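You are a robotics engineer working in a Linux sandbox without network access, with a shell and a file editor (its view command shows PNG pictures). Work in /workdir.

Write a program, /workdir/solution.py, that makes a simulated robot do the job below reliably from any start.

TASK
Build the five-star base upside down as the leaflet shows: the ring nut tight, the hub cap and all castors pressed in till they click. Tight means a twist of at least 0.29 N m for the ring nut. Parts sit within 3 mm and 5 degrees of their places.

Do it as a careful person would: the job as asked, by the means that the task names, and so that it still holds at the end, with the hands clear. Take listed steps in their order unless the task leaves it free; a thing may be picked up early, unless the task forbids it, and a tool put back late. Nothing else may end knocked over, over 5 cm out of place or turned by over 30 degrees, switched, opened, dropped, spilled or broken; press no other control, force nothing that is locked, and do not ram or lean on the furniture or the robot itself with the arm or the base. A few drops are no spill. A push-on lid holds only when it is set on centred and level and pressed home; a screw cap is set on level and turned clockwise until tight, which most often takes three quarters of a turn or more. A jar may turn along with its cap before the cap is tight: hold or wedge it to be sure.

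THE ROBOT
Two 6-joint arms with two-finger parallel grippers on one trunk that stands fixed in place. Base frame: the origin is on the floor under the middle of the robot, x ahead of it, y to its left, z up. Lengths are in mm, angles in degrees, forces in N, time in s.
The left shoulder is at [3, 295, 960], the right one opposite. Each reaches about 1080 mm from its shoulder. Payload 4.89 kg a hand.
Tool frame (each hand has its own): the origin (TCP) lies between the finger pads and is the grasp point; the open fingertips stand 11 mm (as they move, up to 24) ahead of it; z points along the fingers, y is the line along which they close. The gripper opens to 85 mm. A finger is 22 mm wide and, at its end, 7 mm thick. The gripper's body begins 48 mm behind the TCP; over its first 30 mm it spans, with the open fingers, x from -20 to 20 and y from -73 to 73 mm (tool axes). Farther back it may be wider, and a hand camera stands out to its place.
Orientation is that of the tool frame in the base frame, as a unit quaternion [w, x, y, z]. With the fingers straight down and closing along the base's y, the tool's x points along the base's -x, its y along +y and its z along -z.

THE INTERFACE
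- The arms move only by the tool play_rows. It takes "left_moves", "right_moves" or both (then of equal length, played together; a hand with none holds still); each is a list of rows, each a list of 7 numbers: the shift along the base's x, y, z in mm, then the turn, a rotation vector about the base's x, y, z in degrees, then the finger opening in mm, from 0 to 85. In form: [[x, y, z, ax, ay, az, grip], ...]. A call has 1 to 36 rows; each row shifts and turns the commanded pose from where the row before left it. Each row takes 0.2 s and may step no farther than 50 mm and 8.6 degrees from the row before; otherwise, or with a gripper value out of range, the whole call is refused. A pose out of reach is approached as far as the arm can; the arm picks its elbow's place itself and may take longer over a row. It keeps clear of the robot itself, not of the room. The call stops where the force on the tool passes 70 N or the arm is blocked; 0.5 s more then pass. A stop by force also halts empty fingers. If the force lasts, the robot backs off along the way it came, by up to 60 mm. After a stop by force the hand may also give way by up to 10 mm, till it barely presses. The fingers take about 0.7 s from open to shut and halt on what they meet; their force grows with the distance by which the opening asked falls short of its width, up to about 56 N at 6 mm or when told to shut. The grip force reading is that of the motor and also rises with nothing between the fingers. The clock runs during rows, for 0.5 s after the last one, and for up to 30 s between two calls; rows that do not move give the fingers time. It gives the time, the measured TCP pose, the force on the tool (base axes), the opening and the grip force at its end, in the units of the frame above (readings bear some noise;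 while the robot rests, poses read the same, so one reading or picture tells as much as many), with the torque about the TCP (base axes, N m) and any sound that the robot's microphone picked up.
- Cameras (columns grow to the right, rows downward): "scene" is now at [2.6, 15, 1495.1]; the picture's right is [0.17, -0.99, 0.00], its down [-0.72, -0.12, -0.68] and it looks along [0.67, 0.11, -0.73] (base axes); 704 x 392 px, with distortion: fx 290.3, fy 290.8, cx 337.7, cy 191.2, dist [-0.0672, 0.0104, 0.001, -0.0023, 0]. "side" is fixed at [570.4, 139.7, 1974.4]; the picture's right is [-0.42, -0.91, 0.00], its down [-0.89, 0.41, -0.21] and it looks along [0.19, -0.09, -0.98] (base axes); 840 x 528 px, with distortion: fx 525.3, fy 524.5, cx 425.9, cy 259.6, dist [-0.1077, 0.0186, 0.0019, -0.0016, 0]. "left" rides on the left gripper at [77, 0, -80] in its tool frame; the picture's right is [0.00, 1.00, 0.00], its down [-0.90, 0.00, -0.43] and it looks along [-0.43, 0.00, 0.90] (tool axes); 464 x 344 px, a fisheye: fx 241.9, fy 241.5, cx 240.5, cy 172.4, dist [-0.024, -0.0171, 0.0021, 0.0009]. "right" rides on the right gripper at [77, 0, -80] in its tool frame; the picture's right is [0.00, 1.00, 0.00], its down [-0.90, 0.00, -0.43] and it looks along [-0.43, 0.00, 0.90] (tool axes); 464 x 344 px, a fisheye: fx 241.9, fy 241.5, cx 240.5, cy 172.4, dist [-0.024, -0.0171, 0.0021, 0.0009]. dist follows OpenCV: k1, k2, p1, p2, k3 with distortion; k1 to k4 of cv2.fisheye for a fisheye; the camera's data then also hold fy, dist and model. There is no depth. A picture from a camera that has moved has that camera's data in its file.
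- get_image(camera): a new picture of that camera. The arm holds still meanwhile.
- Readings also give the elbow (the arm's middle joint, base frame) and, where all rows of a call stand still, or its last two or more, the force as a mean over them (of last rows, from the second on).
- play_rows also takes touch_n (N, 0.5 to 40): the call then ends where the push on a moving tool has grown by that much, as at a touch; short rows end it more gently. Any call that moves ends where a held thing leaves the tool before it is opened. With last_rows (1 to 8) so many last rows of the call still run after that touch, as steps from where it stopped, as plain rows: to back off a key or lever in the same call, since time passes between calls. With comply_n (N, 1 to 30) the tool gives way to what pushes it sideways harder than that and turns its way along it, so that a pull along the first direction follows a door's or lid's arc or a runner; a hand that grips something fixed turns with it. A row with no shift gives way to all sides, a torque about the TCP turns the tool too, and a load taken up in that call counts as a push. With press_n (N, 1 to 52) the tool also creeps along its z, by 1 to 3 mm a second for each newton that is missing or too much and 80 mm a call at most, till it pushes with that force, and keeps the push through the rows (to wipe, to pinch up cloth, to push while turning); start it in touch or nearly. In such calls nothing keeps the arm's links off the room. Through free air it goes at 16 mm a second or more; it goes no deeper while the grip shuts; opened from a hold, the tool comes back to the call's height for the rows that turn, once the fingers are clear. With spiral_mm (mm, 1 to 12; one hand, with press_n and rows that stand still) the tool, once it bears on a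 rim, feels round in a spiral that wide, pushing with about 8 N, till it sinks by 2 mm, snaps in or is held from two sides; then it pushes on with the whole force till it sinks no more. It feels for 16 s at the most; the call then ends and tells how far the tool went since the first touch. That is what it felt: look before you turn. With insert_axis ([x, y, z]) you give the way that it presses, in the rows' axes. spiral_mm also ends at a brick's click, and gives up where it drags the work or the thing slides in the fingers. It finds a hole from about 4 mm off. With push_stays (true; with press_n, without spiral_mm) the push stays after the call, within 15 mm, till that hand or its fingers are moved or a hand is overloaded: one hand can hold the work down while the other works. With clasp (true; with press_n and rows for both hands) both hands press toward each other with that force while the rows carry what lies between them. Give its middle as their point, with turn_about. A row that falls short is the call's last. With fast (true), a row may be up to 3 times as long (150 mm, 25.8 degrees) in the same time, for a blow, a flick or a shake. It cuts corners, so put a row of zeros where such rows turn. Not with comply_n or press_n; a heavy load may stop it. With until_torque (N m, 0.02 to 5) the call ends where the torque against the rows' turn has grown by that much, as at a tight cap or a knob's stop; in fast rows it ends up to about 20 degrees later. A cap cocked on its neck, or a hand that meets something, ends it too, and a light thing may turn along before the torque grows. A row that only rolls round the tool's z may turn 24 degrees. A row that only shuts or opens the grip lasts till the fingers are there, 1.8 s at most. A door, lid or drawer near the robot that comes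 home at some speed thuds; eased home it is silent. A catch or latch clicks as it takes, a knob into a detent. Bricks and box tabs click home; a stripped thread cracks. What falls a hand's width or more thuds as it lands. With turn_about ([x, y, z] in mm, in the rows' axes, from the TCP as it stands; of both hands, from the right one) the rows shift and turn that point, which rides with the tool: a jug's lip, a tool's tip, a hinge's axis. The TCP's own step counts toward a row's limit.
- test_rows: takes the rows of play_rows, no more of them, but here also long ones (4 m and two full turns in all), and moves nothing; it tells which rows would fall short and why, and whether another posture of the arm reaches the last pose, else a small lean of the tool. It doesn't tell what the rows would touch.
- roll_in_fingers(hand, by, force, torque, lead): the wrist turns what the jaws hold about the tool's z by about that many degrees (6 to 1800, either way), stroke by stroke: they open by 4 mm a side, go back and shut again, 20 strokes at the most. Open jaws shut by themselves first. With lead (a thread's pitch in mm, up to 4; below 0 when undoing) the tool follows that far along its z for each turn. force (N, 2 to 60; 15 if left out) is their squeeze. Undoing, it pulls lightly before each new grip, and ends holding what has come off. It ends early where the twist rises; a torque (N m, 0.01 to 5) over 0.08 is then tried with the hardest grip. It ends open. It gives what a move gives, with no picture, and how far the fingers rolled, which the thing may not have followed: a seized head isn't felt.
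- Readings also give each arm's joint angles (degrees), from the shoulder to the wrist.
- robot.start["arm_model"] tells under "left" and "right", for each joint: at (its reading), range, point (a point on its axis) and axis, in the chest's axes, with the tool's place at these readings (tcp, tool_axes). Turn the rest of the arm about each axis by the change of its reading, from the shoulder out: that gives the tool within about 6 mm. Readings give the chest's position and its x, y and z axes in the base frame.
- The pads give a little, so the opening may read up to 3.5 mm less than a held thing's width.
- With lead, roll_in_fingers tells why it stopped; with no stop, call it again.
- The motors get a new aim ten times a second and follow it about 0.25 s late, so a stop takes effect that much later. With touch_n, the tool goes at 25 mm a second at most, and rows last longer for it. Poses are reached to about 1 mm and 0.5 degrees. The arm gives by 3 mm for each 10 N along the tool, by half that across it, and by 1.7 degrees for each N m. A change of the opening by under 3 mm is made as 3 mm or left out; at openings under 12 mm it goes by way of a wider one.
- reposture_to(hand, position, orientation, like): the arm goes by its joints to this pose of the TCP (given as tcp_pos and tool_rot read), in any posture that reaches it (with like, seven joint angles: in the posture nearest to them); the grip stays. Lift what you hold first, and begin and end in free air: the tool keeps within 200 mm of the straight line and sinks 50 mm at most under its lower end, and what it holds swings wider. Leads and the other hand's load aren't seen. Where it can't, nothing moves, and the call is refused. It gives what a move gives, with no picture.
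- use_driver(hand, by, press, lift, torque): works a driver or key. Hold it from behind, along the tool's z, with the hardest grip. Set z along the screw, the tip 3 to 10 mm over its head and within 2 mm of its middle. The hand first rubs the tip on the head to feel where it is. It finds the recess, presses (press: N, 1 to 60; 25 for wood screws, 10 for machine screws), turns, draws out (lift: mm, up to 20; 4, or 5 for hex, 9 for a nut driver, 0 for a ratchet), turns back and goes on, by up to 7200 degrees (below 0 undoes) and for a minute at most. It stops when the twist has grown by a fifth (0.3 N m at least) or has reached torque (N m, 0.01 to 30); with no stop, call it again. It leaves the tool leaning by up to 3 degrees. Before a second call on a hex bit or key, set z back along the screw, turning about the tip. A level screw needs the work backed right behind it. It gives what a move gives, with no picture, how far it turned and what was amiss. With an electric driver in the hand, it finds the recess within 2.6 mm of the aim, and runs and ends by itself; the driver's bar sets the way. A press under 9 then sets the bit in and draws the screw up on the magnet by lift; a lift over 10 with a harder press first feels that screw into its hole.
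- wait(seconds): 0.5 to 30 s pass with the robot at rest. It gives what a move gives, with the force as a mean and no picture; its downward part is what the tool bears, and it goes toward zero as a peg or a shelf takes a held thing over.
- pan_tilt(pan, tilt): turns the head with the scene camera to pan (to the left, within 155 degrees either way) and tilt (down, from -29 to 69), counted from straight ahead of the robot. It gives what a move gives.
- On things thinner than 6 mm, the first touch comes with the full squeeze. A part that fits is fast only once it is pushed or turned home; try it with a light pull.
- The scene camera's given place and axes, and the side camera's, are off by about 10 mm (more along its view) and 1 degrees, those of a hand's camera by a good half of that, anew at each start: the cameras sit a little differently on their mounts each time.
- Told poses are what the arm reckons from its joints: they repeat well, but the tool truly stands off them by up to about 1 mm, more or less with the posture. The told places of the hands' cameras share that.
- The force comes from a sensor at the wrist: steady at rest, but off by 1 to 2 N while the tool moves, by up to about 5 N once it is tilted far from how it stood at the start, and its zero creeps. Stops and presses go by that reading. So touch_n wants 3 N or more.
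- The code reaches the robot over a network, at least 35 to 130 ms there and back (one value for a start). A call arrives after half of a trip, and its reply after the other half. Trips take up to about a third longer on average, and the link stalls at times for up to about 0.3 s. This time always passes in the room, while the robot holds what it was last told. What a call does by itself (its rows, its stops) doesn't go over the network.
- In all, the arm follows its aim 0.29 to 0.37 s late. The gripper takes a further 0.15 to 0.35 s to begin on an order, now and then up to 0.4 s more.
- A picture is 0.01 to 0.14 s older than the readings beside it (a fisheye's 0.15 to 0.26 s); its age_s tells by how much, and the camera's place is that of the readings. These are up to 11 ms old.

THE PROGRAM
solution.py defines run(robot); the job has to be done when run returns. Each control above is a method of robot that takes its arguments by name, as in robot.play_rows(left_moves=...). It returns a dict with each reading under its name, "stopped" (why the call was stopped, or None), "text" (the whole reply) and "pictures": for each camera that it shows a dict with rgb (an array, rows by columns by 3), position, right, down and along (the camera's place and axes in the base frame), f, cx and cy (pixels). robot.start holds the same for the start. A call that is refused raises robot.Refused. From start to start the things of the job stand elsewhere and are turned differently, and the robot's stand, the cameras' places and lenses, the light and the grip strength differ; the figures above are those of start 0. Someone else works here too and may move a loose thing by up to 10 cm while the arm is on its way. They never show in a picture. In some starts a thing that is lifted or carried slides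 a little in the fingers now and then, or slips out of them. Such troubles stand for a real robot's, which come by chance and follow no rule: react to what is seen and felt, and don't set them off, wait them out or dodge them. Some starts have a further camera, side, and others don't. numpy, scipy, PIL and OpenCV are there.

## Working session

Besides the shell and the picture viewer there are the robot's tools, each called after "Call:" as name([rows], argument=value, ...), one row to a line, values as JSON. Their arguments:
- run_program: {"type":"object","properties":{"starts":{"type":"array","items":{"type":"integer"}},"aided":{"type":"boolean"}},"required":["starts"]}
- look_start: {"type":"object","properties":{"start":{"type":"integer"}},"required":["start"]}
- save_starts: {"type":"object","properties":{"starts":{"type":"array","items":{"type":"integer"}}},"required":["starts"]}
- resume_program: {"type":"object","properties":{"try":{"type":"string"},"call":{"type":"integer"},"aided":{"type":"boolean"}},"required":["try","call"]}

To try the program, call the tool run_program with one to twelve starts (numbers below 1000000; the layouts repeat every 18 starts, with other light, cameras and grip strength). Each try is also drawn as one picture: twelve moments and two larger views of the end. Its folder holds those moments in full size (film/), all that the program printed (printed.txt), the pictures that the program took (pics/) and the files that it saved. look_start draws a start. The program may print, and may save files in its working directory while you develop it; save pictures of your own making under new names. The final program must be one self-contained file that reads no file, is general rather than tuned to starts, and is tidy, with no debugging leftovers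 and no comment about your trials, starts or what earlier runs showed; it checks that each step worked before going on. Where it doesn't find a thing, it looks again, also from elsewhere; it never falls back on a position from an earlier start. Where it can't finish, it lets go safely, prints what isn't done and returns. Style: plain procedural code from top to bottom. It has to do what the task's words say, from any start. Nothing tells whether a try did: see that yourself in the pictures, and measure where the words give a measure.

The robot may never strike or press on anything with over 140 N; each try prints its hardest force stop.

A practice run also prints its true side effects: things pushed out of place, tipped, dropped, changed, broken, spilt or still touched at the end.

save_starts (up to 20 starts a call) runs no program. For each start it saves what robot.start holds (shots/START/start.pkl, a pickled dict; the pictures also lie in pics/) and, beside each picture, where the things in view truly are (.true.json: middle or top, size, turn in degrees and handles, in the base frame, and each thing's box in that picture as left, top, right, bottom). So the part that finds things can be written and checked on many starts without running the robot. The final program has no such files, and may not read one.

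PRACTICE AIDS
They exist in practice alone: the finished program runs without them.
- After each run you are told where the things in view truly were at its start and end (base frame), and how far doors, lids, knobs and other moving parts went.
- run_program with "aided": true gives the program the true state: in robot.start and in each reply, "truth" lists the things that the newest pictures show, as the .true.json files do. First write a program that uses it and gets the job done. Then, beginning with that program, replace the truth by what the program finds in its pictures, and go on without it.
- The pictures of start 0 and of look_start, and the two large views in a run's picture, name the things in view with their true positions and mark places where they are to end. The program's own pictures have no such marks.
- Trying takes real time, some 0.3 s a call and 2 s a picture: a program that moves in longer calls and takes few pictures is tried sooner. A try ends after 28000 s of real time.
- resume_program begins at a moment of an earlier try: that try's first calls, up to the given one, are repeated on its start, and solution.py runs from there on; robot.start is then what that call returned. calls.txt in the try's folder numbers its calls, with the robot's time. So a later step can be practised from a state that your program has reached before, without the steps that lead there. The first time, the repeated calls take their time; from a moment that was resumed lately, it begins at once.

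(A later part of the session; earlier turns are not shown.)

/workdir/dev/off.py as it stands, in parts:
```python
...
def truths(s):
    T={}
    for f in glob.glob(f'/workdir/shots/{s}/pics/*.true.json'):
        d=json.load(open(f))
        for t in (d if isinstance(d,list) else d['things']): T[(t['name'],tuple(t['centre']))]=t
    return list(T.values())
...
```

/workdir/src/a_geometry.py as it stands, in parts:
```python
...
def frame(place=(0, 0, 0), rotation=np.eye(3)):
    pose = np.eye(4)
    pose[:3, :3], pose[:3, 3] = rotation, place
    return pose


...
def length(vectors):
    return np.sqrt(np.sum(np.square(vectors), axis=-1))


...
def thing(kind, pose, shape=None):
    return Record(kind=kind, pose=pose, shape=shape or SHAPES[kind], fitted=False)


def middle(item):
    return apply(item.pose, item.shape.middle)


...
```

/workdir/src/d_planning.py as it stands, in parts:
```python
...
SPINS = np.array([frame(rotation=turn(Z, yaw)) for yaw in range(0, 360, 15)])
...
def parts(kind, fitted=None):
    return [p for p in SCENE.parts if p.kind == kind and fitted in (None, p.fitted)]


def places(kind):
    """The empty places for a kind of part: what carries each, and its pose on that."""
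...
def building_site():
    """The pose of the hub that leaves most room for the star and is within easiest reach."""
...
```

```bash
cd /workdir; cat src/d_planning.py; cat tmp/t10.py; cat dev/off.py
```

```text
# ---------------------------------------------------------------------------------- planning

DOWN = np.diag([-1.0, 1, -1])
SPINS = np.array([frame(rotation=turn(Z, yaw)) for yaw in range(0, 360, 15)])
ROUND = ("plate", "nut", "cap", "bush")
CORNER = np.array([350, -850])                  # where the height maps begin


def wrist(hand, place, pointing):
    """The joints of the wrist, from the tool inwards, its middle link and the arm's stretch."""
    side = 1 if hand == "left" else -1
    shoulder = np.array([60, 420 * side, 960])
    outer = place - 242 * pointing
    away = outer - shoulder
    azimuth = (np.arctan2(away[..., 1], away[..., 0])
               + side * np.arcsin(np.minimum(134 / length(away[..., :2]), 1)))
    across = np.stack([-np.sin(azimuth), np.cos(azimuth), 0 * azimuth], -1)
    link = unit(np.cross(pointing, across))
    inner = outer - 100 * link
    forearm = inner + 134 * side * across
    joints = [outer, inner, (inner + forearm) / 2, forearm, 0.85 * forearm + 0.15 * shoulder]
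    return Record(joints=np.stack(joints, -2), link=link, stretch=length(forearm - shoulder))


def roll_of(hand, tools):
    """The angle of the arm's last joint, anticlockwise as seen from behind the tool."""
    link = wrist(hand, tools[..., :3, 3], tools[..., :3, 2]).link
    return np.degrees(np.arctan2(-np.sum(link * tools[..., :3, 1], -1),
                                 -np.sum(link * tools[..., :3, 0], -1)))


def tool_at(hand, place, pointing, roll):
    x = turn(pointing, -roll) @ -wrist(hand, place, pointing).link
    return frame(place, np.array([x, np.cross(pointing, x), pointing]).T)


def in_reach(hand, tools, rise=0):
    stretch = wrist(hand, tools[..., :3, 3] + rise * Z, tools[..., :3, 2]).stretch
    return (stretch < 808) & (abs(roll_of(hand, tools)) < 168) & (tools[..., 2, 2] < -0.48)


@lru_cache
def hand_points(opening, width):
    """Points on the fingers, open and on a thing of that width, on the gripper and the camera."""
    points = [(x, y, -50) for x in (-20, 0, 20) for y in (-14, 0, 14)]
    points += [(x, y, z) for x in (62, 77, 92) for y in (-14, 14) for z in (-72, -108)]
    points += [(x, y, z) for x, y in circle(38)[::4] for z in (-72, -110, -150, -190)]
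    for side, half in product((1, -1), (opening / 2, width / 2)):
        tip = fingertip(2 * half)
        points += [(x, side * (half + y), tip) for x in (-11, -4, 4, 11) for y in (0, 7.5)]
        points += [(x, side * (half + y), tip - z) for x in (-11, 11)
                   for y, z in ((0, 13), (10, 13), (0, 26), (13, 26))]
        points += [(x, side * (half + y), tip - z) for x in (-18, 0, 18)
                   for y, z in ((0, 42), (16, 42), (32, 46), (32, 80))]
    return np.array(points)


def skin(item):
    """Points on a part, in its own frame."""
    return item.shape.samples[::4, 0]


def height_maps(things, margins=(1, 2, 5, 9, 45)):
    """How high the things stand over each mm of the table, widened by each of the margins."""
    blocks = [apply(item.pose, part.corners) for item in things for part in item.shape.prisms]
    heights = {margin: np.full((1000, 1900), TOP, np.uint16) for margin in margins}
    for block in sorted(blocks, key=lambda points: points[:, 2].max()):
        hull = cv2.convexHull(np.round(block[:, 1::-1] - CORNER[::-1]).astype(np.int32))
        for margin, image in heights.items():
            cv2.fillConvexPoly(image, hull, round(block[:, 2].max()))
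            cv2.polylines(image, [hull], True, round(block[:, 2].max()), 2 * margin)
    return heights


def sunk(heights, points):
    """How far the lowest of each set of points lies under a height map; below 0 if all are clear."""
    cells = np.clip(points[..., :2] + 0.5 - CORNER, 0, np.array(heights.shape) - 1).astype(np.int32)
    return np.max(heights[cells[..., 0], cells[..., 1]] - points[..., 2], axis=-1)


def carried(poses, points):
    return points @ np.swapaxes(poses[..., :3, :3], -1, -2) + poses[..., None, :3, 3]


def surroundings(*without):
    return [item for item in SCENE.boards + SCENE.backdrop + SCENE.parts
            if not any(item is other for other in without)]


def hand_costs(hand, tools, points, heights, rise=70):
    """How awkward each tool pose is; endless where the arm can't take it or rise from it."""
    costs = np.full(tools.shape[:-2], np.inf)
    able = in_reach(hand, tools) & in_reach(hand, tools, rise)
    tools = tools[able]
    arm, points = wrist(hand, tools[:, :3, 3], tools[:, :3, 2]), carried(tools, points)
    cost = (4 * (1 + tools[:, 2, 2]) + (roll_of(hand, tools) / 170) ** 2
            + ramp(arm.stretch, 770, 808) + 2 * ramp(-tools[:, 2, 0], 0.2, 0.8))
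    for margin, price in ((1, np.inf), (2, 8), (5, 2), (9, 0.7)):
        cost[sunk(heights[margin], points) > -1] += price
    cost[sunk(heights[45], arm.joints - 60 * Z) > 0] = np.inf
    costs[able] = cost
    return costs


def grips_round(point, floor, width, leans, yaws=(0,), price=0, pose=np.eye(4)):
    """Grips on a point from above, leaning about the line of closing, the pads above the floor."""
    grips = []
    for yaw, lean in product(yaws, leans):
        rotation, slant = turn(Z, yaw) @ turn(Y, -lean) @ DOWN, np.radians(abs(lean))
        depth = min((point[2] - floor - 11 * np.sin(slant)) / np.cos(slant), 15.5)
        place = np.array(point) - rotation[:, 2] * (fingertip(width) - depth)
        grips.append(Record(pose=pose @ frame(place, rotation), width=width, opening=width + 11,
                            price=price))
    return grips


LEANS = (0, 15, -15, 30, -30, 45, -45)
GRIPS = {
    "hub": grips_round((0, 0, 58), 42, 34, LEANS[:5], range(0, 360, 15)),
    "leg": (grips_round((62, 0, 22), 9, 29, LEANS, (0,))
            + grips_round((62, 0, 22), 9, 29, LEANS, (180,), 3)
            + grips_round((100, 0, 22), 9, 28, LEANS, (0, 180), 4)),
    "plate": grips_round((0, 0, 15.5), 5.5, 50, LEANS),
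    "nut": grips_round((0, 0, 14.5), 3, 55, LEANS),
    "cap": (grips_round((0, 0, 19.5), 11.5, 37, LEANS[:5])
            + grips_round((0, 0, -1), -9, 20, (0, 45, -45), pose=FLIP)),
    "bush": (grips_round((0, 0, 24.5), 15, 24, LEANS)
             + grips_round((0, 0, -8), -18, 16, (0, 45, -45, 52, -52), pose=FLIP)),
    "castor": (grips_round((0, 0, 0), -20, 44, LEANS, (180,))
               + grips_round((0, 0, 0), -20, 44, LEANS, (0,), 2)
               + grips_round((0, 0, 0), -20, 56, (45,), (90, -90))
               + grips_round((0, 0, 0), -20, 56, (-45,), (90, -90), 2)
               + [grip for side in (AXLE, FLIP @ AXLE) for floor, price in ((-11, 0), (-3, 1))
                  for grip in grips_round((0, 0, 0), floor, 56, LEANS[:5], (90, -90), price, side)]),
}


def same_poses(kind, pose):
    """The poses in which a part looks as it does in this one."""
    if kind not in ROUND:
        return pose[None]
    y = unit(np.cross(Z + 0.01 * X, pose[:3, 2]))
    return frame(pose[:3, 3], np.array([np.cross(y, pose[:3, 2]), y, pose[:3, 2]]).T) @ SPINS


def grip_costs(kind, poses, heights):
    """The cost of each hand (first axis) on a part in each of the poses with each grip (last)."""
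    return np.array([np.stack([grip.price + hand_costs(hand, poses @ grip.pose,
                                                       hand_points(grip.opening, grip.width), heights)
                               for grip in GRIPS[kind]], -1) for hand in HANDS])


def free_poses(kind, heights):
    """Poses in which a part can be laid down on free patches of the table."""
    free = np.uint8(heights[1] == TOP)
    free[:int(SCENE.front - CORNER[0])] = 0
    left, right = (int(board.pose[1, 3] - CORNER[1]) for board in SCENE.boards)
    free[:, left:] = free[:, :right] = 0
    room, poses = cv2.distanceTransform(free, cv2.DIST_L2, 5), []
    for _ in range(7):
        row, column = np.unravel_index(np.argmax(room), room.shape)
        spot = np.array([*(CORNER + (row, column)), TOP], float)
        cv2.circle(room, (int(column), int(row)), 80, 0, -1)
        for lean, period, _ in RESTS[kind][kind == "castor":2 + (kind == "castor")]:
            for yaw in range(0, period, 30):
                item = resting(kind, lean, yaw, spot)
                if sunk(heights[9], apply(item.pose, skin(item))) < 1:
                    poses.append(same_poses(kind, item.pose))
    return np.array(poses)


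def plan(item, goals, stops):
    """For each hand and grip, the cost of getting a part into one of the goal poses, and where
    to take it first if it may be laid down and taken anew so many times on the way."""
    kind, heights = item.kind, height_maps(surroundings(item))
    costs = grip_costs(kind, goals, heights)
    costs[:, (goals[:, None] @ [grip.pose for grip in GRIPS[kind]])[..., 2, 2] > -0.68] = np.inf
    loose = height_maps([p for p in surroundings(item) if not p.fitted], (2,))[2]
    costs[:, sunk(loose, carried(goals, skin(item))) > 2] = np.inf
    ahead, targets, direct = costs.min(1), goals[costs.argmin(1)], np.ones(costs[:, 0].shape, bool)
    rests = free_poses(kind, heights) if stops else []
    if len(rests):
        costs = grip_costs(kind, rests, heights)
        for _ in range(stops):
            onward = (costs + ahead[:, None, None]).min((0, 2, 3))
            through = (costs + onward[:, None, None] + 6).reshape(2, -1, costs.shape[-1])
            better = through.min(1) < ahead
            targets[better] = rests.reshape(-1, 4, 4)[through.argmin(1)][better]
            ahead, direct = np.minimum(ahead, through.min(1)), direct & ~better
    return Record(ahead=ahead, targets=targets, direct=direct)


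def choose(item, way):
    """The cheapest hand and grip to take a part with, given the way on from there."""
    poses = same_poses(item.kind, item.pose)
    costs = grip_costs(item.kind, poses, height_maps(surroundings(item))) + way.ahead[:, None]
    hand, pose, grip = np.unravel_index(np.argmin(costs), costs.shape)
    return Record(cost=costs.min(), item=item, hand=HANDS[hand], pose=poses[pose],
                  grip=GRIPS[item.kind][grip], target=way.targets[hand, grip],
                  direct=way.direct[hand, grip])


def parts(kind, fitted=None):
    return [p for p in SCENE.parts if p.kind == kind and fitted in (None, p.fitted)]


def places(kind):
    """The empty places for a kind of part: what carries each, and its pose on that."""
    hub = parts("hub")[0]
    if kind == "leg":
        seats = [(hub, frame(spoke @ X * PIN, spoke)) for spoke in STAR]
    elif kind == "bush":
        seats = [(leg, frame((SOCKET, 0, 9.8))) for leg in parts("leg", True)]
    elif kind == "castor":
        seats = [(bush, frame(4.9 * Z - STEM)) for bush in parts("bush", True)]
    else:
        seats = [(hub, frame({"plate": 29.8, "nut": 47.6, "cap": 62.8}[kind] * Z))]
    return [Record(carrier=carrier, seat=seat) for carrier, seat in seats
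            if all(length(middle(thing(kind, carrier.pose @ seat)) - middle(p)) > 60
                   for p in parts(kind, True))]


def goal_poses(kind, place):
    spins = np.eye(4)[None] if kind == "leg" else SPINS
    return place.carrier.pose @ spins @ place.seat


def building_site():
    """The pose of the hub that leaves most room for the star and is within easiest reach."""
    heights = height_maps(surroundings(*parts("hub"), *parts("leg")), (6, 14, 25, 40))
    between = (SCENE.boards[0].pose[1, 3] + SCENE.boards[1].pose[1, 3]) / 2
    sites = np.array([frame((SCENE.front + x, between + y, TOP), turn(Z, yaw)) for x, y, yaw
                      in product(range(130, 320, 10), range(-80, 90, 10), range(0, 72, 4))])
    beam = [(x, y, 0) for x in (60, 90, 120, 150, 180, 205, 229, 243) for y in (-14, 14)]
    star = carried(sites, np.concatenate([np.array(beam) @ spoke.T for spoke in STAR]))
    sockets = carried(sites, np.array([spoke @ X * (PIN + SOCKET) for spoke in STAR]))
    costs = sum(price * (sunk(heights[margin], star.reshape(len(sites), 5, -1, 3)) > 0).sum(1)
                for margin, price in ((6, 30), (14, 3), (25, 1.5), (40, 0.5)))
    overhang = SCENE.front - sockets[..., 0]
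    costs += np.sum(ramp(overhang, -15, 15) + 10 * ramp(overhang, 15, 70), 1)
    costs += np.sum(ramp(length(sockets[..., :2] - (60, -420)), 880, 1040), 1)
    costs += 8 * ramp(length(sites[:, :2, 3] - (60, 420)), 780, 900)
    return sites[np.argmin(costs)]
exec(open('dev/off.py').read())
ims=[]
for s in map(int,sys.argv[1:]):
    V=load(f'007_start{s}'); usecal(s); V=[v for v in V if v.name=='survey']; find_furniture(V)
    SCENE.parts=[thing(k,p) for k,p in pickle.load(open(f'tmp/parts{s}.pkl','rb'))]
    for p in SCENE.parts:
        if angle_between(p.pose[:3,2],Z)<6 or (p.kind=='castor' and abs(p.pose[2,1])>.997):
            lean=0 if p.pose[2,2]>.9 else 90*np.sign(p.pose[2,1]); p.pose=resting(p.kind,lean,heading(p.pose[:3,0]),middle(p)).pose
    t0=time.time(); site=building_site(); out=['%d site %s %.0f (%.1fs)'%(s,(site[:2,3]-(SCENE.front,0)),heading(site[:3,0]),time.time()-t0)]
    hub=parts('hub')[0]; c=choose(hub,plan(hub,np.array([site@frame(rotation=r) for r in STAR]),0)); hub.pose=site; hub.fitted=True; out.append('hub %s %.1f'%(c.hand[0],c.cost))
    for kind in ('leg','plate','nut','cap','bush','castor'):
        if kind=='plate':
            h=height_maps(surroundings(),(1,))[1]; ims.append(np.clip((h[800:100:-1,1800:300:-1].astype(int)-740)*3+40,0,255).astype(np.uint8))
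        o=kind+':'; t0=time.time()
        for n in range(14):
            L=parts(kind,False)
            if not L: break
            goals=np.concatenate([goal_poses(kind,p) for p in places(kind)])
            c=min((choose(p,plan(p,goals,2)) for p in L),key=lambda c:c.cost)
            if not np.isfinite(c.cost): o+=' STUCK%d'%len(L); break
            T=c.pose@c.grip.pose; T2=c.target@c.grip.pose
            o+=' %s%s%.0f(%d>%d)'%(c.hand[0],'' if c.direct else '*',c.cost,angle_between(T[:3,2],-Z)+.5,angle_between(T2[:3,2],-Z)+.5); c.item.pose=c.target; c.item.fitted=c.direct
        out.append(o+' [%.0fs]'%(time.time()-t0))
    print('\n   '.join([' '.join(out[:2])+' '+out[2],' '.join(out[3:6]),*out[6:]]),flush=True)
pickle.dump(ims,open('tmp/ims%s.pkl'%sys.argv[1],'wb'))
import os; os.environ["OMP_NUM_THREADS"]=os.environ["OPENBLAS_NUM_THREADS"]="1"
import glob,pickle,sys,time,cv2; cv2.setNumThreads(1)
for f in sorted(glob.glob('/workdir/src/[a-y]_*.py')): exec(compile(open(f).read(),f,'exec'))
sys.path.insert(0,'/workdir/dev')
from show import mont
from scipy.spatial.transform import Rotation as Rot
np.set_printoptions(suppress=True,linewidth=200,precision=2)
def qR(q): return Rot.from_quat([q[1],q[2],q[3],q[0]]).as_matrix()
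def load(run):
    out=[]
    for name,h,r in pickle.load(open(glob.glob(f'/workdir/runs/{run}/shots.pkl')[0],'rb')):
        v=new_view(h,r['pictures'][h],frame(r[h+'_tcp_pos'],qR(r[h+'_tool_rot'])),r[h+'_gripper_width']); v.name=name; v.truth=r.get('truth',[]); out.append(v)
    return out
def overlay(v,items,others=(),zoom=3,crop=None,found=False,gam=0.75):
    im=cv2.resize((255*(v.rgb/255.)**gam).astype(np.uint8),None,fx=zoom,fy=zoom,interpolation=cv2.INTER_CUBIC)
    for it in items:
        l=outline(v,it,list(others) or items)
        if not len(l.points): continue
        for p,w in zip(project(v,apply(it.pose,l.points)),l.weight):
            cv2.circle(im,tuple(int(x) for x in np.round((p+0.5)*zoom-0.5)),1,(255,0,0) if w==1 else (0,255,0),-1)
    if crop:
        c=(project(v,middle(items[0]))*zoom).astype(int); im=cv2.getRectSubPix(im,(crop,crop),(float(c[0]),float(c[1])))
    return im
def mountvec(h): return np.r_[MOUNT[h][:3,3],turn_vector(MOUNT[h][:3,:3])]
def say(it): return '%s %s z%s yaw %.1f'%(it.kind,middle(it).round(1),it.pose[:3,2].round(2),heading(it.pose[:3,0]))
def truehub(V): 
    t=[t for v in V for t in v.truth if 'hub' in t['name']][0]; return thing('hub',frame([*t['centre'][:2],740],turn(Z,t['yaw']+90)))
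def usecal(s):
    c=pickle.load(open('/workdir/tmp/cal.pkl','rb'))[s]; MOUNT.update(c[0]); WOOD.update(c[1])

import json
def truths(s):
    T={}
    for f in glob.glob(f'/workdir/shots/{s}/pics/*.true.json'):
        d=json.load(open(f))
        for t in (d if isinstance(d,list) else d['things']): T[(t['name'],tuple(t['centre']))]=t
    return list(T.values())
def boxcentre(it):
    c=apply(it.pose,it.shape.corners); return (c.min(0)+c.max(0))/2
```

```bash
cd /workdir; cat tmp/t3.py; cat dev/base0.py; cat dev/e4.py; cat dev/e6.py; cat dev/show.py dev/lg.sh
```

```text
exec(open('dev/off.py').read())
for s in map(int,sys.argv[1:]):
    V=load(f'007_start{s}'); usecal(s); V=[v for v in V if v.name=='survey']; T=truths(s); parts=[]; find_furniture(V)
    for kind,n in COUNTS.items():
        t0=time.time(); f=search(kind,V,parts,n); out=[]
        for it in f:
            c=boxcentre(it); tt=[t for t in T if t['name'].endswith(kind)]
            d=min([length((c-t['centre'])[:2]) for t in tt] or [-1])
            out.append('%.2f(%d,%d°)'%(it.merit,d,angle_between(it.pose[:3,2],Z)))
        print(s,kind,'%.1fs'%(time.time()-t0),*out); parts+=f[:n]
    pickle.dump([(p.kind,p.pose) for p in parts],open(f'tmp/parts{s}.pkl','wb'))
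import numpy as np, cv2, pickle, os, time, sys
from scipy.spatial.transform import Rotation as Rot

def quat_R(q): return Rot.from_quat([q[1], q[2], q[3], q[0]]).as_matrix()
def Rz(a): return Rot.from_euler('z', a, degrees=True).as_matrix()
def Ry(a): return Rot.from_euler('y', a, degrees=True).as_matrix()
def Rx(a): return Rot.from_euler('x', a, degrees=True).as_matrix()
DOWN = np.diag([-1., 1., -1.])
CAM_P = np.array([77., 0, -80.])
CAM_R = np.array([[0,1,0],[-0.9028,0,-0.4302],[-0.4302,0,0.9028]]).T
S = {}
def note(r):
    S['last'] = r
    return r
def pose(h):
    r = S['last']
    return np.array(r[h+'_tcp_pos'], float), quat_R(r[h+'_tool_rot'])
def brief(h, r, tag=''):
    p, R = pose(h)
    print(tag, 't=%.1f' % r['t'], np.round(p,1), 'rv', np.round(Rot.from_matrix(R@DOWN.T).as_rotvec(degrees=True),1), 'F', r[h+'_ft_force'], 'M', r[h+'_moment'], 'w', r[h+'_gripper_width'], 'gf', r[h+'_gripper_force'], 'stop', r['stopped'], flush=True)
def rows_to(p0, R0, p, R, grip, step=45, astep=8):
    d = np.asarray(p, float) - p0
    rv = Rot.from_matrix(R @ R0.T).as_rotvec(degrees=True)
    n = int(max(1, np.ceil(np.linalg.norm(d)/step), np.ceil(np.linalg.norm(rv)/astep)))
    return [[*map(float, d/n), *map(float, rv/n), float(grip)] for _ in range(n)]
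def play(robot, h, rows, **kw):
    r = None
    for i in range(0, len(rows), 36):
        r = note(robot.play_rows(**{h+'_moves': rows[i:i+36]}, **kw))
        if r['stopped']: break
    return r
def move(robot, h, p, R, grip=85, step=45, tag='', **kw):
    p0, R0 = pose(h)
    r = play(robot, h, rows_to(p0, R0, p, R, grip, step), **kw)
    brief(h, r, tag or 'move')
    return r
def cam_pose(target, dist, tilt, yaw=0):
    """tool pose whose camera looks at target from dist; tilt = angle of view from straight down"""
    R = Rz(yaw) @ Ry(25.48 - tilt) @ DOWN
    along = R @ CAM_R[:, 2]
    c = np.asarray(target, float) - dist*along
    return c - R @ CAM_P, R
SHOTS = []
def shot(robot, h, name):
    r = robot.get_image(camera=h)
    SHOTS.append((name, h, dict(S['last'], **r)))
    return r
def dump(name='shots.pkl'):
    pickle.dump(SHOTS, open(name, 'wb'))

def ik(h, p, R, q6ref=0):
    """joint angles of the start posture family; None if out of reach"""
    s = 1 if h == 'left' else -1
    w = np.asarray(p, float) - 242*R[:, 2] - np.array([60, 420*s, 960.])
    r = np.hypot(w[0], w[1])
    if r < 200: return None
    az = np.arctan2(w[1], w[0]) + s*np.arcsin(134/r)
    e = np.array([np.cos(az), np.sin(az), 0]); n = np.array([-np.sin(az), np.cos(az), 0])
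    z = R[:, 2]
    a5 = np.cross(z, n); sn = np.linalg.norm(a5)
    if sn < 1e-3: return None
    a5 = a5/sn
    u = w - 100*a5
    d = np.hypot(u@e, u[2])
    return dict(d=d, sin5=sn, a5=a5, az=np.degrees(az))
def reach(h, p, R):
    k = ik(h, p, R)
    return k is not None and k['d'] < 812
def settle(robot, h, grip=85, n=2):
    return play(robot, h, [[0,0,0,0,0,0,grip]]*n)
def go(robot, h, p, R, grip=85, step=45, tag='', still=2, **kw):
    p0, R0 = pose(h)
    r = play(robot, h, rows_to(p0, R0, p, R, grip, step) + [[0,0,0,0,0,0,float(grip)]]*still, **kw)
    p1, R1 = pose(h)
    brief(h, r, (tag or 'go') + ' err %.1f %.1f' % (np.linalg.norm(p1-p), np.degrees(Rot.from_matrix(R1@R.T).magnitude())))
    return r
def tip(w): return 11 + np.sqrt(57.15**2 - (w/2-5.1)**2) - 43.2
def extra(r):
    keep=[l for l in r['text'].split('\n') if not l.startswith(('left_','right_','chest','head','t:','stopped','left joints','right joints'))]
    if keep: print('     TEXT', ' | '.join(keep)[:500], flush=True)
def grip(robot,h,w,n=1,tag='grip'):
    r=play(robot,h,[[0,0,0,0,0,0,w]]*n); brief(h,r,tag); extra(r); return r
def rel(robot,h,d,w,step=45,still=0,tag='rel',**kw):
    n=int(max(1,np.ceil(np.linalg.norm(d)/step)))
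    r=play(robot,h,[[*map(float,np.array(d)/n),0,0,0,w]]*n+[[0,0,0,0,0,0,w]]*still,**kw); brief(h,r,tag); extra(r); return r
def tool(yaw,tilt=0): return Rz(yaw)@Ry(-tilt)@DOWN
def via(robot,h,pts,w,still=2,tag='via'):
    p0,R0=pose(h); rows=[]
    for p,R in pts:
        rows+=rows_to(p0,R0,p,R,w); p0,R0=np.array(p,float),R
    r=play(robot,h,rows+[[0,0,0,0,0,0,w]]*still); brief(h,r,tag); extra(r); return r
def truth(r,*names):
    for t in r.get('truth',[]):
        if any(n in t['name'] for n in names): print('     TRUE',t['name'],t['centre'],t['yaw'],t['tilt'])
def both(robot, L, R, w=85, step=70, astep=16, still=2, tag='both'):
    rows={}
    for h,T in (('left',L),('right',R)):
        if T is not None:
            p0,R0=pose(h); d=np.array(T[0],float)-p0; rv=Rot.from_matrix(T[1]@R0.T).as_rotvec(degrees=True)
            rows[h]=(d,rv)
    n=int(max(max(np.ceil(np.linalg.norm(d)/step),np.ceil(np.linalg.norm(rv)/astep),1) for d,rv in rows.values()))
    r=note(robot.play_rows(fast=True,**{h+'_moves':[[*map(float,d/n),*map(float,rv/n),w]]*n+[[0,0,0,0,0,0,w]]*still for h,(d,rv) in rows.items()}))
    for h,T in (('left',L),('right',R)):
        if T is not None:
            p1,R1=pose(h); brief(h,r,'%s %s err %.1f %.1f'%(tag,h,np.linalg.norm(p1-T[0]),np.degrees(Rot.from_matrix(R1@T[1].T).magnitude())))
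    extra(r)
    return r
def run(robot):
    note(robot.start); t0=time.time()
    hub=[t for t in robot.start['truth'] if 'hub' in t['name']][0]['centre']
    for L,R in (((677,330),(677,-330)),((867,330),(867,-330)),((867,650),(855,-50)),((677,650),(677,-50))):
        both(robot,([*L,960],DOWN),([*R,960],DOWN))
        shot(robot,'left','survey'); shot(robot,'right','survey')
    print(time.time()-t0)
    H=[hub[0],hub[1],770]
    for h,views in (('right',[(35,55),(-40,45),(35,35),(110,45)]),('left',[(-15,55),(-90,40),(-15,30),(60,40)])):
        for yaw,tilt in views:
            az=np.degrees(np.arctan2(H[1]-(420 if h=='left' else -420),H[0]-60))
            for lean in range(0,50,5):
                R=Rz(az)@Ry(-lean)@Rz(yaw-az)@Ry(25.48-tilt)@DOWN
                p=np.array(H)-210*(R@CAM_R[:,2])-R@CAM_P
                if reach(h,p,R): break
            print('lean',lean)
            both(robot,*(((p,R),None) if h=='left' else (None,(p,R))))
            shot(robot,h,'hub')
        if h=='right': both(robot,([677,500,960],DOWN),([677,-250,960],DOWN),still=0)
    dump(); print(time.time()-t0)
def main(robot):
    note(robot.wait(seconds=0.5)); h='left'; A=np.array; H=A([759.3,109.7,0])
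    rel(robot,h,[0,0,60],75)
    both(robot,([720,400,900],tool(80)),([650,-300,930],DOWN),w=75,still=0)
    h='right'; T=H+230*A([np.cos(np.radians(-132)),np.sin(np.radians(-132)),0])
    for yaw,tl in ((0,15),(60,40),(-60,40)):
        p,R=cam_pose([T[0],T[1],770],160,tl,yaw); both(robot,None,(p,R),w=45); shot(robot,h,'socket')
    via(robot,h,[([608,-295,850],DOWN),([608,-295,785],DOWN)],45)
    grip(robot,h,0); p0,_=pose(h); off=A([p0[0]-608,0,p0[2]-760])
    rel(robot,h,[0,0,60],0,still=0,tag='bush lifted')
    via(robot,h,[(T+off+[0,0,820],DOWN),(T+off+[0,0,798],DOWN)],0); r=shot(robot,h,'bush hover')
    rel(robot,h,[0,0,-30],0,step=3,touch_n=5,tag='bush down')
    if pose(h)[0][2]>off[2]+786: still(robot,h,3,0,'spiral',press_n=10,spiral_mm=4)
    for f in (12,25): r=still(robot,h,5,0,'bush press %d'%f,press_n=f)
    T[:2]=pose(h)[0][:2]-off[:2]
    grip(robot,h,45); rel(robot,h,[0,0,70],45,still=1); r=shot(robot,h,'bush on'); truth(r,'bush')
    # castor
    C=A([896.3,-429.8,770.7]); R=tool(53)
    via(robot,h,[([750,-300,900],tool(20)),(C+[0,0,110],R),(C+[0,0,19],R)],75)
    grip(robot,h,0); p0,R0=pose(h); dz=p0[2]-C[2]
    rel(robot,h,[0,0,110],0,still=2,tag='castor lifted'); r=shot(robot,h,'castor held')
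    C=A([735,-70,761.7]); R=tool(160)
    via(robot,h,[(C+[0,0,140],R),(C+[0,0,dz+6],R)],0,still=0)
    rel(robot,h,[0,0,-12],0,step=3,touch_n=4,tag='stage'); grip(robot,h,75); rel(robot,h,[0,0,60],75,still=2); r=shot(robot,h,'staged'); truth(r,'soft')
    R=tool(160,-45); s=Rz(-20)@A([1.,0,0]); l=Rz(70)@A([1.,0,0]); z=R[:,2]
    via(robot,h,[(C-70*z,R)],75); shot(robot,h,'staged'); via(robot,h,[(C-5*z,R)],75)
    grip(robot,h,0); p0,R0=pose(h); tipT=R0.T@(C+20*l+57*s-p0); print('stem tip in tool',tipT)
    rel(robot,h,[0,0,110],0,still=3,tag='castor lifted'); r=shot(robot,h,'castor held'); truth(r,'soft')
    R=tool(40,45)
    pts=[([680,-70,890],tool(100)),(T+[0,0,830]-R@tipT,R),(T+[0,0,787]-R@tipT,R)]
    via(robot,h,pts,0); r=shot(robot,h,'castor hover'); truth(r,'soft')
    p,Rl=cam_pose([T[0],T[1],790],240,55,-100); both(robot,(p,Rl),None); shot(robot,'left','castor hover')
    rel(robot,h,[0,0,-36],0,step=3,touch_n=5,tag='castor down'); shot(robot,'left','castor down'); shot(robot,h,'castor down')
    print('tip',pose(h)[0]+R@tipT)
    if (pose(h)[0]+R@tipT)[2]>773: still(robot,h,3,0,'spiral',press_n=10,spiral_mm=4,insert_axis=[0,0,-1])
    for f in (12,25,40,50):
        r=still(robot,h,6,0,'castor press %d'%f,press_n=f,insert_axis=[0,0,-1]); print('tip',pose(h)[0]+R@tipT)
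        if 'heard' in r['text']: break
    r=shot(robot,h,'castor in'); truth(r,'soft','hub'); shot(robot,'left','castor in')
    d=pose(h)[1]@tipT
    r=play(robot,h,[[0,0,0,0,0,2,0]]*6+[[0,0,0,0,0,0,0]]*2,turn_about=list(map(float,d))); brief(h,r,'swivel'); extra(r)
    r=shot(robot,h,'castor swivel'); truth(r,'soft','leg','bush')
    rel(robot,h,[0,0,1.5],0,still=3,tag='pull'); rel(robot,h,[0,0,-1.5],0,still=1,tag='pull')
    grip(robot,h,75); rel(robot,h,-70*R[:,2],75,still=1); r=shot(robot,h,'castor on'); truth(r,'soft','hub'); shot(robot,'left','castor on')
    both(robot,([720,400,900],DOWN),([600,-300,930],DOWN),w=75,still=0)
    h='left'
    via(robot,h,[([950,617,850],DOWN),([950,617,775.5],DOWN)],75)
    grip(robot,h,0); p0,_=pose(h); off=p0-A([950,617,749])
    via(robot,h,[(p0+[0,0,90],DOWN),(H+off+[0,0,850],DOWN),(H+off+[0,0,822],DOWN)],0)
    still(robot,h,3,0,'spiral',press_n=10,spiral_mm=4)
    if pose(h)[0][2]>off[2]+774: rel(robot,h,[0,0,-50],0,step=4,touch_n=8,tag='plate down 2')
    H[:2]=(pose(h)[0]-off)[:2]
    grip(robot,h,75); rel(robot,h,[0,0,70],75)
    via(robot,h,[([946.3,331,850],DOWN),([946.3,331,762.5],DOWN)],78)
    grip(robot,h,0); p0,_=pose(h); off=p0-A([946.3,331,740]); off[1]=0
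    via(robot,h,[(p0+[0,0,100],DOWN),(H+off+[0,0,850],tool(0)),(H+off+[0,0,822],tool(0))],0)
    rel(robot,h,[0,0,-36],0,step=3,touch_n=5,tag='nut down')
    if pose(h)[0][2]>off[2]+806: still(robot,h,3,0,'spiral',press_n=10,spiral_mm=4)
    n=6
    for k in range(6):
        r=play(robot,h,[[0,0,0,0,0,-24,0]]*n,press_n=6,until_torque=0.25); brief(h,r,'turn'); extra(r)
        if r['stopped']: break
        n=12
        r=play(robot,h,[[0,0,0,0,0,0,72]]+[[0,0,0,0,0,24,72]]*n+[[0,0,0,0,0,0,72]]+[[0,0,0,0,0,0,0]]); brief(h,r,'back'); extra(r)
    r=shot(robot,h,'nut'); truth(r,'hub')
    still(robot,h,3,0,'rest')
    for k in range(4):
        r=play(robot,h,[[0,0,0,0,0,-1,0]]*4+[[0,0,0,0,0,0,0]]*2); brief(h,r,'slow'); extra(r)
    r=shot(robot,h,'nut'); truth(r,'hub')
    hub=[t for t in r['truth'] if 'hub' in t['name']][0]; a=hub['yaw']+90-72
    R=tool(a+180); q=A(hub['centre'])*[1,1,0]+Rz(a)@A([180.,0,0])
    via(robot,'right',[(q+[0,0,900],tool(a)),(q+[0,0,775],tool(a))],55); grip(robot,'right',0)
    r=play(robot,h,[[0,0,0,0,0,0,72]]+[[0,0,0,0,0,24,72]]*3+[[0,0,0,0,0,0,72]]+[[0,0,0,0,0,0,0]]); brief(h,r,'back'); extra(r)
    for k in range(14):
        r=play(robot,h,[[0,0,0,0,0,-2,0]]*3+[[0,0,0,0,0,0,0]]*2); brief(h,r,'hard'); extra(r)
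    grip(robot,h,75); rel(robot,h,[0,0,70],75); r=shot(robot,h,'nut'); truth(r,'hub'); grip(robot,'right',60)
import sys, pickle, numpy as np, cv2, glob
from PIL import Image
def mont(ims, cols, scale=1.0, out='tmp/v.png', labels=None):
    ims=[cv2.resize(i,None,fx=scale,fy=scale,interpolation=cv2.INTER_CUBIC) if scale!=1 else i.copy() for i in ims]
    H=max(i.shape[0] for i in ims); W=max(i.shape[1] for i in ims)
    o=[]
    for k,i in enumerate(ims):
        if i.ndim==2: i=np.dstack([i]*3)
        c=np.zeros((H,W,3),np.uint8); c[:i.shape[0],:i.shape[1]]=np.clip(i,0,255)
        cv2.putText(c,str(labels[k] if labels else k),(4,16),0,0.55,(255,255,0),1,cv2.LINE_AA)
        o.append(c)
    while len(o)%cols: o.append(np.zeros((H,W,3),np.uint8))
    Image.fromarray(np.vstack([np.hstack(o[i:i+cols]) for i in range(0,len(o),cols)])).save(out)
if __name__=='__main__':
    run=sys.argv[1]; cols=int(sys.argv[2]); sc=float(sys.argv[3])
    fs=sorted(glob.glob(f'runs/{run}*/pics/*.png'))
    fs=[f for f in fs if not f.split('/')[-1].startswith('000')]
    if len(sys.argv)>4:
        idx=[int(a) for a in sys.argv[4:]]
        fs=[f for f in fs if int(f.split('/')[-1].split('_')[0]) in idx]
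    mont([np.array(Image.open(f).convert('RGB')) for f in fs],cols,sc,labels=[f.split('/')[-1][:-4] for f in fs])
sed -e 's/left joints allow a turn about the tool.s z of: \[[^]]*\]//; s/right joints allow a turn about the tool.s z of: \[[^]]*\]//' $1 | grep -v '^ *TEXT *$' | cut -c1-${2:-260}
```

```bash
cd /workdir; sed -i 's/            goals=np.concatenate/            if not places(kind): o+=" NOPLACE"; break\n            goals=np.concatenate/' tmp/t10.py; time python3 tmp/t10.py 0 6
```

```text
0 site [190.  116.5] 4 (0.1s) hub l 0.0 leg: l0(0>0) l0(0>0) l0(0>0) l1(0>0) l1(0>0) [3s]
   plate: l1(15>15) [0s] nut: l0(0>0) [0s] cap: l0(0>0) [0s]
   bush: l0(0>0) r0(0>0) r0(0>0) r1(15>15) r1(0>0) [4s]
   castor: r0(0>0) r1(0>0) r4(45>45) NOPLACE [4s]
6 site [200.  194.5] 16 (0.1s) hub l 0.0 leg: l0(0>0) l0(0>0) l0(0>0) l0(0>0) l1(0>0) [2s]
   plate: l1(15>15) [0s] nut: l0(0>0) [0s] cap: l0(0>0) [0s]
   bush: l0(0>0) l0(0>0) r0(0>0) r0(0>0) l1(0>0) [4s]
   castor: r5(55>45) r*10(0>0) l4(45>45) l*11(17>0) l4(45>45) NOPLACE [6s]
real	0m27.634s
user	0m26.977s
sys	0m0.569s
```

```bash
cd /workdir; python3 - <<'E'
s=open('src/d_planning.py').read()
old=s[s.index('def places(kind):'):s.index('def building_site():')]
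new='''def places(kind):
    """The empty places for a kind of part: what carries each, and where on that it lies."""
    hub = parts("hub")[0]
    if kind == "leg":
        seats = [(hub, frame(spoke @ X * PIN, spoke)) for spoke in STAR]
    elif kind == "bush":
        seats = [(leg, frame((SOCKET, 0, 9.8))) for leg in parts("leg", True)]
    elif kind == "castor":
        seats = [(bush, frame(4.9 * Z)) for bush in parts("bush", True)]
    else:
        seats = [(hub, frame({"plate": 29.8, "nut": 47.6, "cap": 62.8}[kind] * Z))]
    return [Record(carrier=carrier, seat=seat) for carrier, seat in seats
            if all(length(middle(thing(kind, carrier.pose @ seat)) - middle(p)) > 90
                   for p in parts(kind, True))]


def goal_poses(kind, place):
    spins = np.eye(4)[None] if kind == "leg" else SPINS
    return place.carrier.pose @ place.seat @ spins @ frame(-STEM * (kind == "castor"))


'''
s=s.replace(old,new)
open('src/d_planning.py','w').write(s)
E
(python3 tmp/t3.py 0 1 2 3 4 5 > tmp/o1; python3 tmp/t10.py 0 1 2 3 4 5 > tmp/p1) & (python3 tmp/t3.py 6 7 8 9 10 11 > tmp/o2; python3 tmp/t10.py 6 7 8 9 10 11 > tmp/p2); wait; grep castor tmp/o1 tmp/o2; cat tmp/p1 tmp/p2
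```

```text
tmp/o1:0 castor 7.6s 0.58(77,1°) 0.60(6,77°) 0.50(5,88°) 0.55(6,2°) 0.46(2,5°)
tmp/o1:1 castor 6.2s 0.56(0,88°) 0.63(0,90°) 0.65(3,90°) 0.57(1,92°) 0.64(87,0°)
tmp/o1:2 castor 6.7s 0.60(2,89°) 0.71(103,1°) 0.68(1,91°) 0.68(4,73°) 0.60(2,89°)
tmp/o1:3 castor 6.3s 0.69(5,88°) 0.52(3,74°) 0.65(163,1°) 0.64(4,90°) 0.62(0,89°)
tmp/o1:4 castor 5.3s 0.65(2,1°) 0.67(84,0°) 0.71(0,89°) 0.60(6,89°) 0.65(6,89°)
tmp/o1:5 castor 6.2s 0.66(111,0°) 0.59(7,91°) 0.62(0,90°) 0.64(8,103°) 0.60(4,90°)
tmp/o2:6 castor 7.4s 0.73(7,89°) 0.54(5,98°) 0.60(7,89°) 0.67(91,89°) 0.56(4,96°)
tmp/o2:7 castor 6.7s 0.64(5,90°) 0.57(4,89°) 0.70(3,89°) 0.57(2,90°) 0.74(71,90°)
tmp/o2:8 castor 7.1s 0.55(3,90°) 0.67(2,91°) 0.71(3,90°) 0.58(66,90°) 0.73(7,91°)
tmp/o2:9 castor 7.7s 0.72(4,89°) 0.61(4,90°) 0.67(75,90°) 0.61(3,89°) 0.61(0,91°)
tmp/o2:10 castor 6.9s 0.62(2,89°) 0.62(83,89°) 0.61(7,89°) 0.58(5,78°) 0.63(4,91°)
tmp/o2:11 castor 9.3s 0.68(4,89°) 0.57(6,99°) 0.62(4,89°) 0.72(2,90°) 0.70(176,1°)
0 site [190.  116.5] 4 (0.1s) hub l 0.0 leg: l0(0>0) l0(0>0) l0(0>0) l1(0>0) l1(0>0) [3s]
   plate: l1(15>15) [0s] nut: l0(0>0) [0s] cap: l0(0>0) [0s]
   bush: STUCK5 [1s]
   castor: NOPLACE [0s]
1 site [190.   201.86] 8 (0.1s) hub l 0.0 leg: l0(0>0) l0(0>0) l0(0>0) l1(0>0) l2(15>15) [3s]
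   plate: l1(15>15) [0s] nut: l0(0>0) [0s] cap: l0(0>0) [0s]
   bush: STUCK5 [1s]
   castor: NOPLACE [0s]
2 site [200.  186.5] 0 (0.1s) hub l 0.0 leg: l0(0>0) l0(0>0) l0(0>0) l1(0>0) l1(0>0) [2s]
   plate: l1(15>15) [0s] nut: l0(0>0) [0s] cap: l0(0>0) [0s]
   bush: STUCK5 [1s]
   castor: NOPLACE [0s]
3 site [180. 257.] 4 (0.1s) hub l 0.0 leg: l0(0>0) l0(0>0) l0(0>0) l1(0>0) l1(0>0) [3s]
   plate: l1(0>0) [0s] nut: l0(0>0) [0s] cap: l0(0>0) [0s]
   bush: STUCK5 [1s]
   castor: NOPLACE [0s]
4 site [190.   311.23] 0 (0.1s) hub l 0.0 leg: l0(0>0) l0(0>0) l0(0>0) l1(0>0) [2s]
   plate: l3(30>30) [0s] nut: l1(15>15) [0s] cap: l0(0>0) [0s]
   bush: STUCK5 [1s]
   castor: NOPLACE [0s]
5 site [190.  256.5] 8 (0.1s) hub l 0.0 leg: l0(0>0) l0(0>0) l0(0>0) l1(0>0) l1(0>0) [2s]
   plate: l1(0>0) [0s] nut: l0(0>0) [0s] cap: l0(0>0) [0s]
   bush: STUCK5 [1s]
   castor: NOPLACE [0s]
6 site [200.  194.5] 16 (0.1s) hub l 0.0 leg: l0(0>0) l0(0>0) l0(0>0) l0(0>0) l1(0>0) [3s]
   plate: l1(15>15) [0s] nut: l0(0>0) [0s] cap: l0(0>0) [0s]
   bush: STUCK5 [1s]
   castor: NOPLACE [0s]
7 site [190.  256.5] 0 (0.1s) hub l 0.0 leg: l0(0>0) l0(0>0) l0(0>0) l1(0>0) l1(15>15) [2s]
   plate: l2(15>15) [0s] nut: l0(0>0) [0s] cap: l3(15>15) [0s]
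   bush: STUCK5 [1s]
   castor: NOPLACE [0s]
8 site [170.  256.5] 0 (0.1s) hub l 0.0 leg: l0(0>0) l0(0>0) l0(0>0) l1(0>0) l1(0>0) [3s]
   plate: l1(0>0) [0s] nut: l0(0>0) [0s] cap: l0(0>0) [0s]
   bush: STUCK5 [1s]
   castor: NOPLACE [0s]
9 site [190. 210.] 8 (0.1s) hub l 0.5 leg: l0(0>0) l0(0>0) l0(0>0) l1(0>0) l1(0>0) [3s]
   plate: l2(15>15) [0s] nut: l1(15>15) [0s] cap: l0(0>0) [0s]
   bush: STUCK5 [1s]
   castor: NOPLACE [0s]
10 site [170.   268.37] 4 (0.1s) hub l 0.0 leg: l0(0>0) l0(0>0) l0(0>0) l1(0>0) l1(0>0) [3s]
   plate: l1(15>15) [0s] nut: l0(0>0) [0s] cap: l0(0>0) [0s]
   bush: STUCK5 [1s]
   castor: NOPLACE [0s]
11 site [180.   184.62] 4 (0.1s) hub l 0.6 leg: l0(0>0) l0(0>0) l0(0>0) l1(0>0) l1(0>0) [2s]
   plate: l3(30>30) [0s] nut: l1(15>15) [0s] cap: l1(15>15) [0s]
   bush: STUCK5 [1s]
   castor: NOPLACE [0s]
```

```bash
cd /workdir; ls runs; sh dev/lg.sh runs/009_start0/printed.txt 200 | sed -n '1,200p' | grep -v "^both" | cut -c1-190 | tail -92
```

```text
002_start1
003_start0
004_start0
005_start0
006_start0
007_start0
007_start1
007_start10
007_start11
007_start2
007_start3
007_start4
007_start5
007_start6
007_start7
007_start8
007_start9
008_start0
009_start0
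```

```bash
cd /workdir; cat > tmp/t11.py <<'E'
exec(open('dev/off.py').read())
for s in range(18):
    T=truths(s); g=lambda n:[t['centre'] for t in T if t['name'].endswith(n)]
    A=lambda n:np.array(g(n)).reshape(-1,3)
    print(s,'hub',A('hub')[:1,:2].round(),'legs y',A('leg')[:,1].min().round(),A('leg')[:,1].max().round(),'x',A('leg')[:,0].mean().round(),'castor y',A('castor')[:,1].min().round(),A('castor')[:,1].max().round(),'x',A('castor')[:,0].min().round(),A('castor')[:,0].max().round(),'plate',A('plate')[:1,:2].round())
print(set(t['name'] for t in T))
E
python3 tmp/t11.py
```

```text
0 hub [[852.  80.]] legs y 411.0 659.0 x 739.0 castor y -443.0 -152.0 x 776.0 895.0 plate [[950. 617.]]
1 hub [[813. 196.]] legs y 447.0 765.0 x 689.0 castor y -354.0 -87.0 x 692.0 886.0 plate [[914. 723.]]
2 hub [[881. 151.]] legs y 387.0 730.0 x 724.0 castor y -387.0 -100.0 x 622.0 933.0 plate [[950. 688.]]
3 hub [[804. 267.]] legs y 553.0 801.0 x 668.0 castor y -269.0 18.0 x 595.0 815.0 plate [[879. 759.]]
4 hub [[898. 255.]] legs y 588.0 836.0 x 774.0 castor y -193.0 43.0 x 697.0 938.0 plate [[985. 794.]]
5 hub [[791. 230.]] legs y 553.0 801.0 x 668.0 castor y -335.0 -11.0 x 671.0 860.0 plate [[879. 759.]]
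6 hub [[877. 134.]] legs y 482.0 730.0 x 739.0 castor y -365.0 -66.0 x 637.0 881.0 plate [[950. 688.]]
7 hub [[855. 230.]] legs y 462.0 801.0 x 781.0 castor y -249.0 20.0 x 736.0 942.0 plate [[950. 759.]]
8 hub [[779. 215.]] legs y 553.0 801.0 x 668.0 castor y -317.0 7.0 x 576.0 788.0 plate [[879. 759.]]
9 hub [[918. 172.]] legs y 517.0 765.0 x 774.0 castor y -338.0 -49.0 x 781.0 966.0 plate [[985. 723.]]
10 hub [[779. 202.]] legs y 553.0 801.0 x 668.0 castor y -357.0 9.0 x 581.0 824.0 plate [[904. 805.]]
11 hub [[918. 152.]] legs y 482.0 730.0 x 809.0 castor y -418.0 -49.0 x 800.0 971.0 plate [[1020.  688.]]
12 hub [[901. 237.]] legs y 588.0 836.0 x 774.0 castor y -241.0 29.0 x 755.0 920.0 plate [[985. 794.]]
13 hub [[869. 142.]] legs y 482.0 730.0 x 739.0 castor y -392.0 -75.0 x 612.0 946.0 plate [[950. 688.]]
14 hub [[920. 256.]] legs y 588.0 836.0 x 774.0 castor y -301.0 -8.0 x 745.0 961.0 plate [[985. 794.]]
15 hub [[812. 127.]] legs y 447.0 695.0 x 703.0 castor y -383.0 -123.0 x 592.0 853.0 plate [[914. 653.]]
16 hub [[873. 182.]] legs y 482.0 730.0 x 739.0 castor y -419.0 -87.0 x 649.0 923.0 plate [[950. 688.]]
17 hub [[891. 217.]] legs y 517.0 765.0 x 774.0 castor y -366.0 -17.0 x 675.0 929.0 plate [[985. 723.]]
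{'castor bush', 'clamp plate', 'soft tread castor', 'star base leg', 'star base hub'}
```

```bash
cd /workdir; ls runs/009_start0 runs/008_start0; cat dev/lg.sh | head -2; cut -c1-175 runs/009_start0/printed.txt | grep -v "^both" | grep -v "TEXT.*joints allow[^|]*$" | tail -75
```

```text
runs/008_start0:
calls.txt
film
film.png
log.txt
pics
printed.txt
shots.pkl
solution.py

runs/009_start0:
calls.txt
film
film.png
log.txt
pics
printed.txt
shots.pkl
solution.py
sed -e 's/left joints allow a turn about the tool.s z of: \[[^]]*\]//; s/right joints allow a turn about the tool.s z of: \[[^]]*\]//' $1 | grep -v '^ *TEXT *$' | cut -c1-${2:-260}
```

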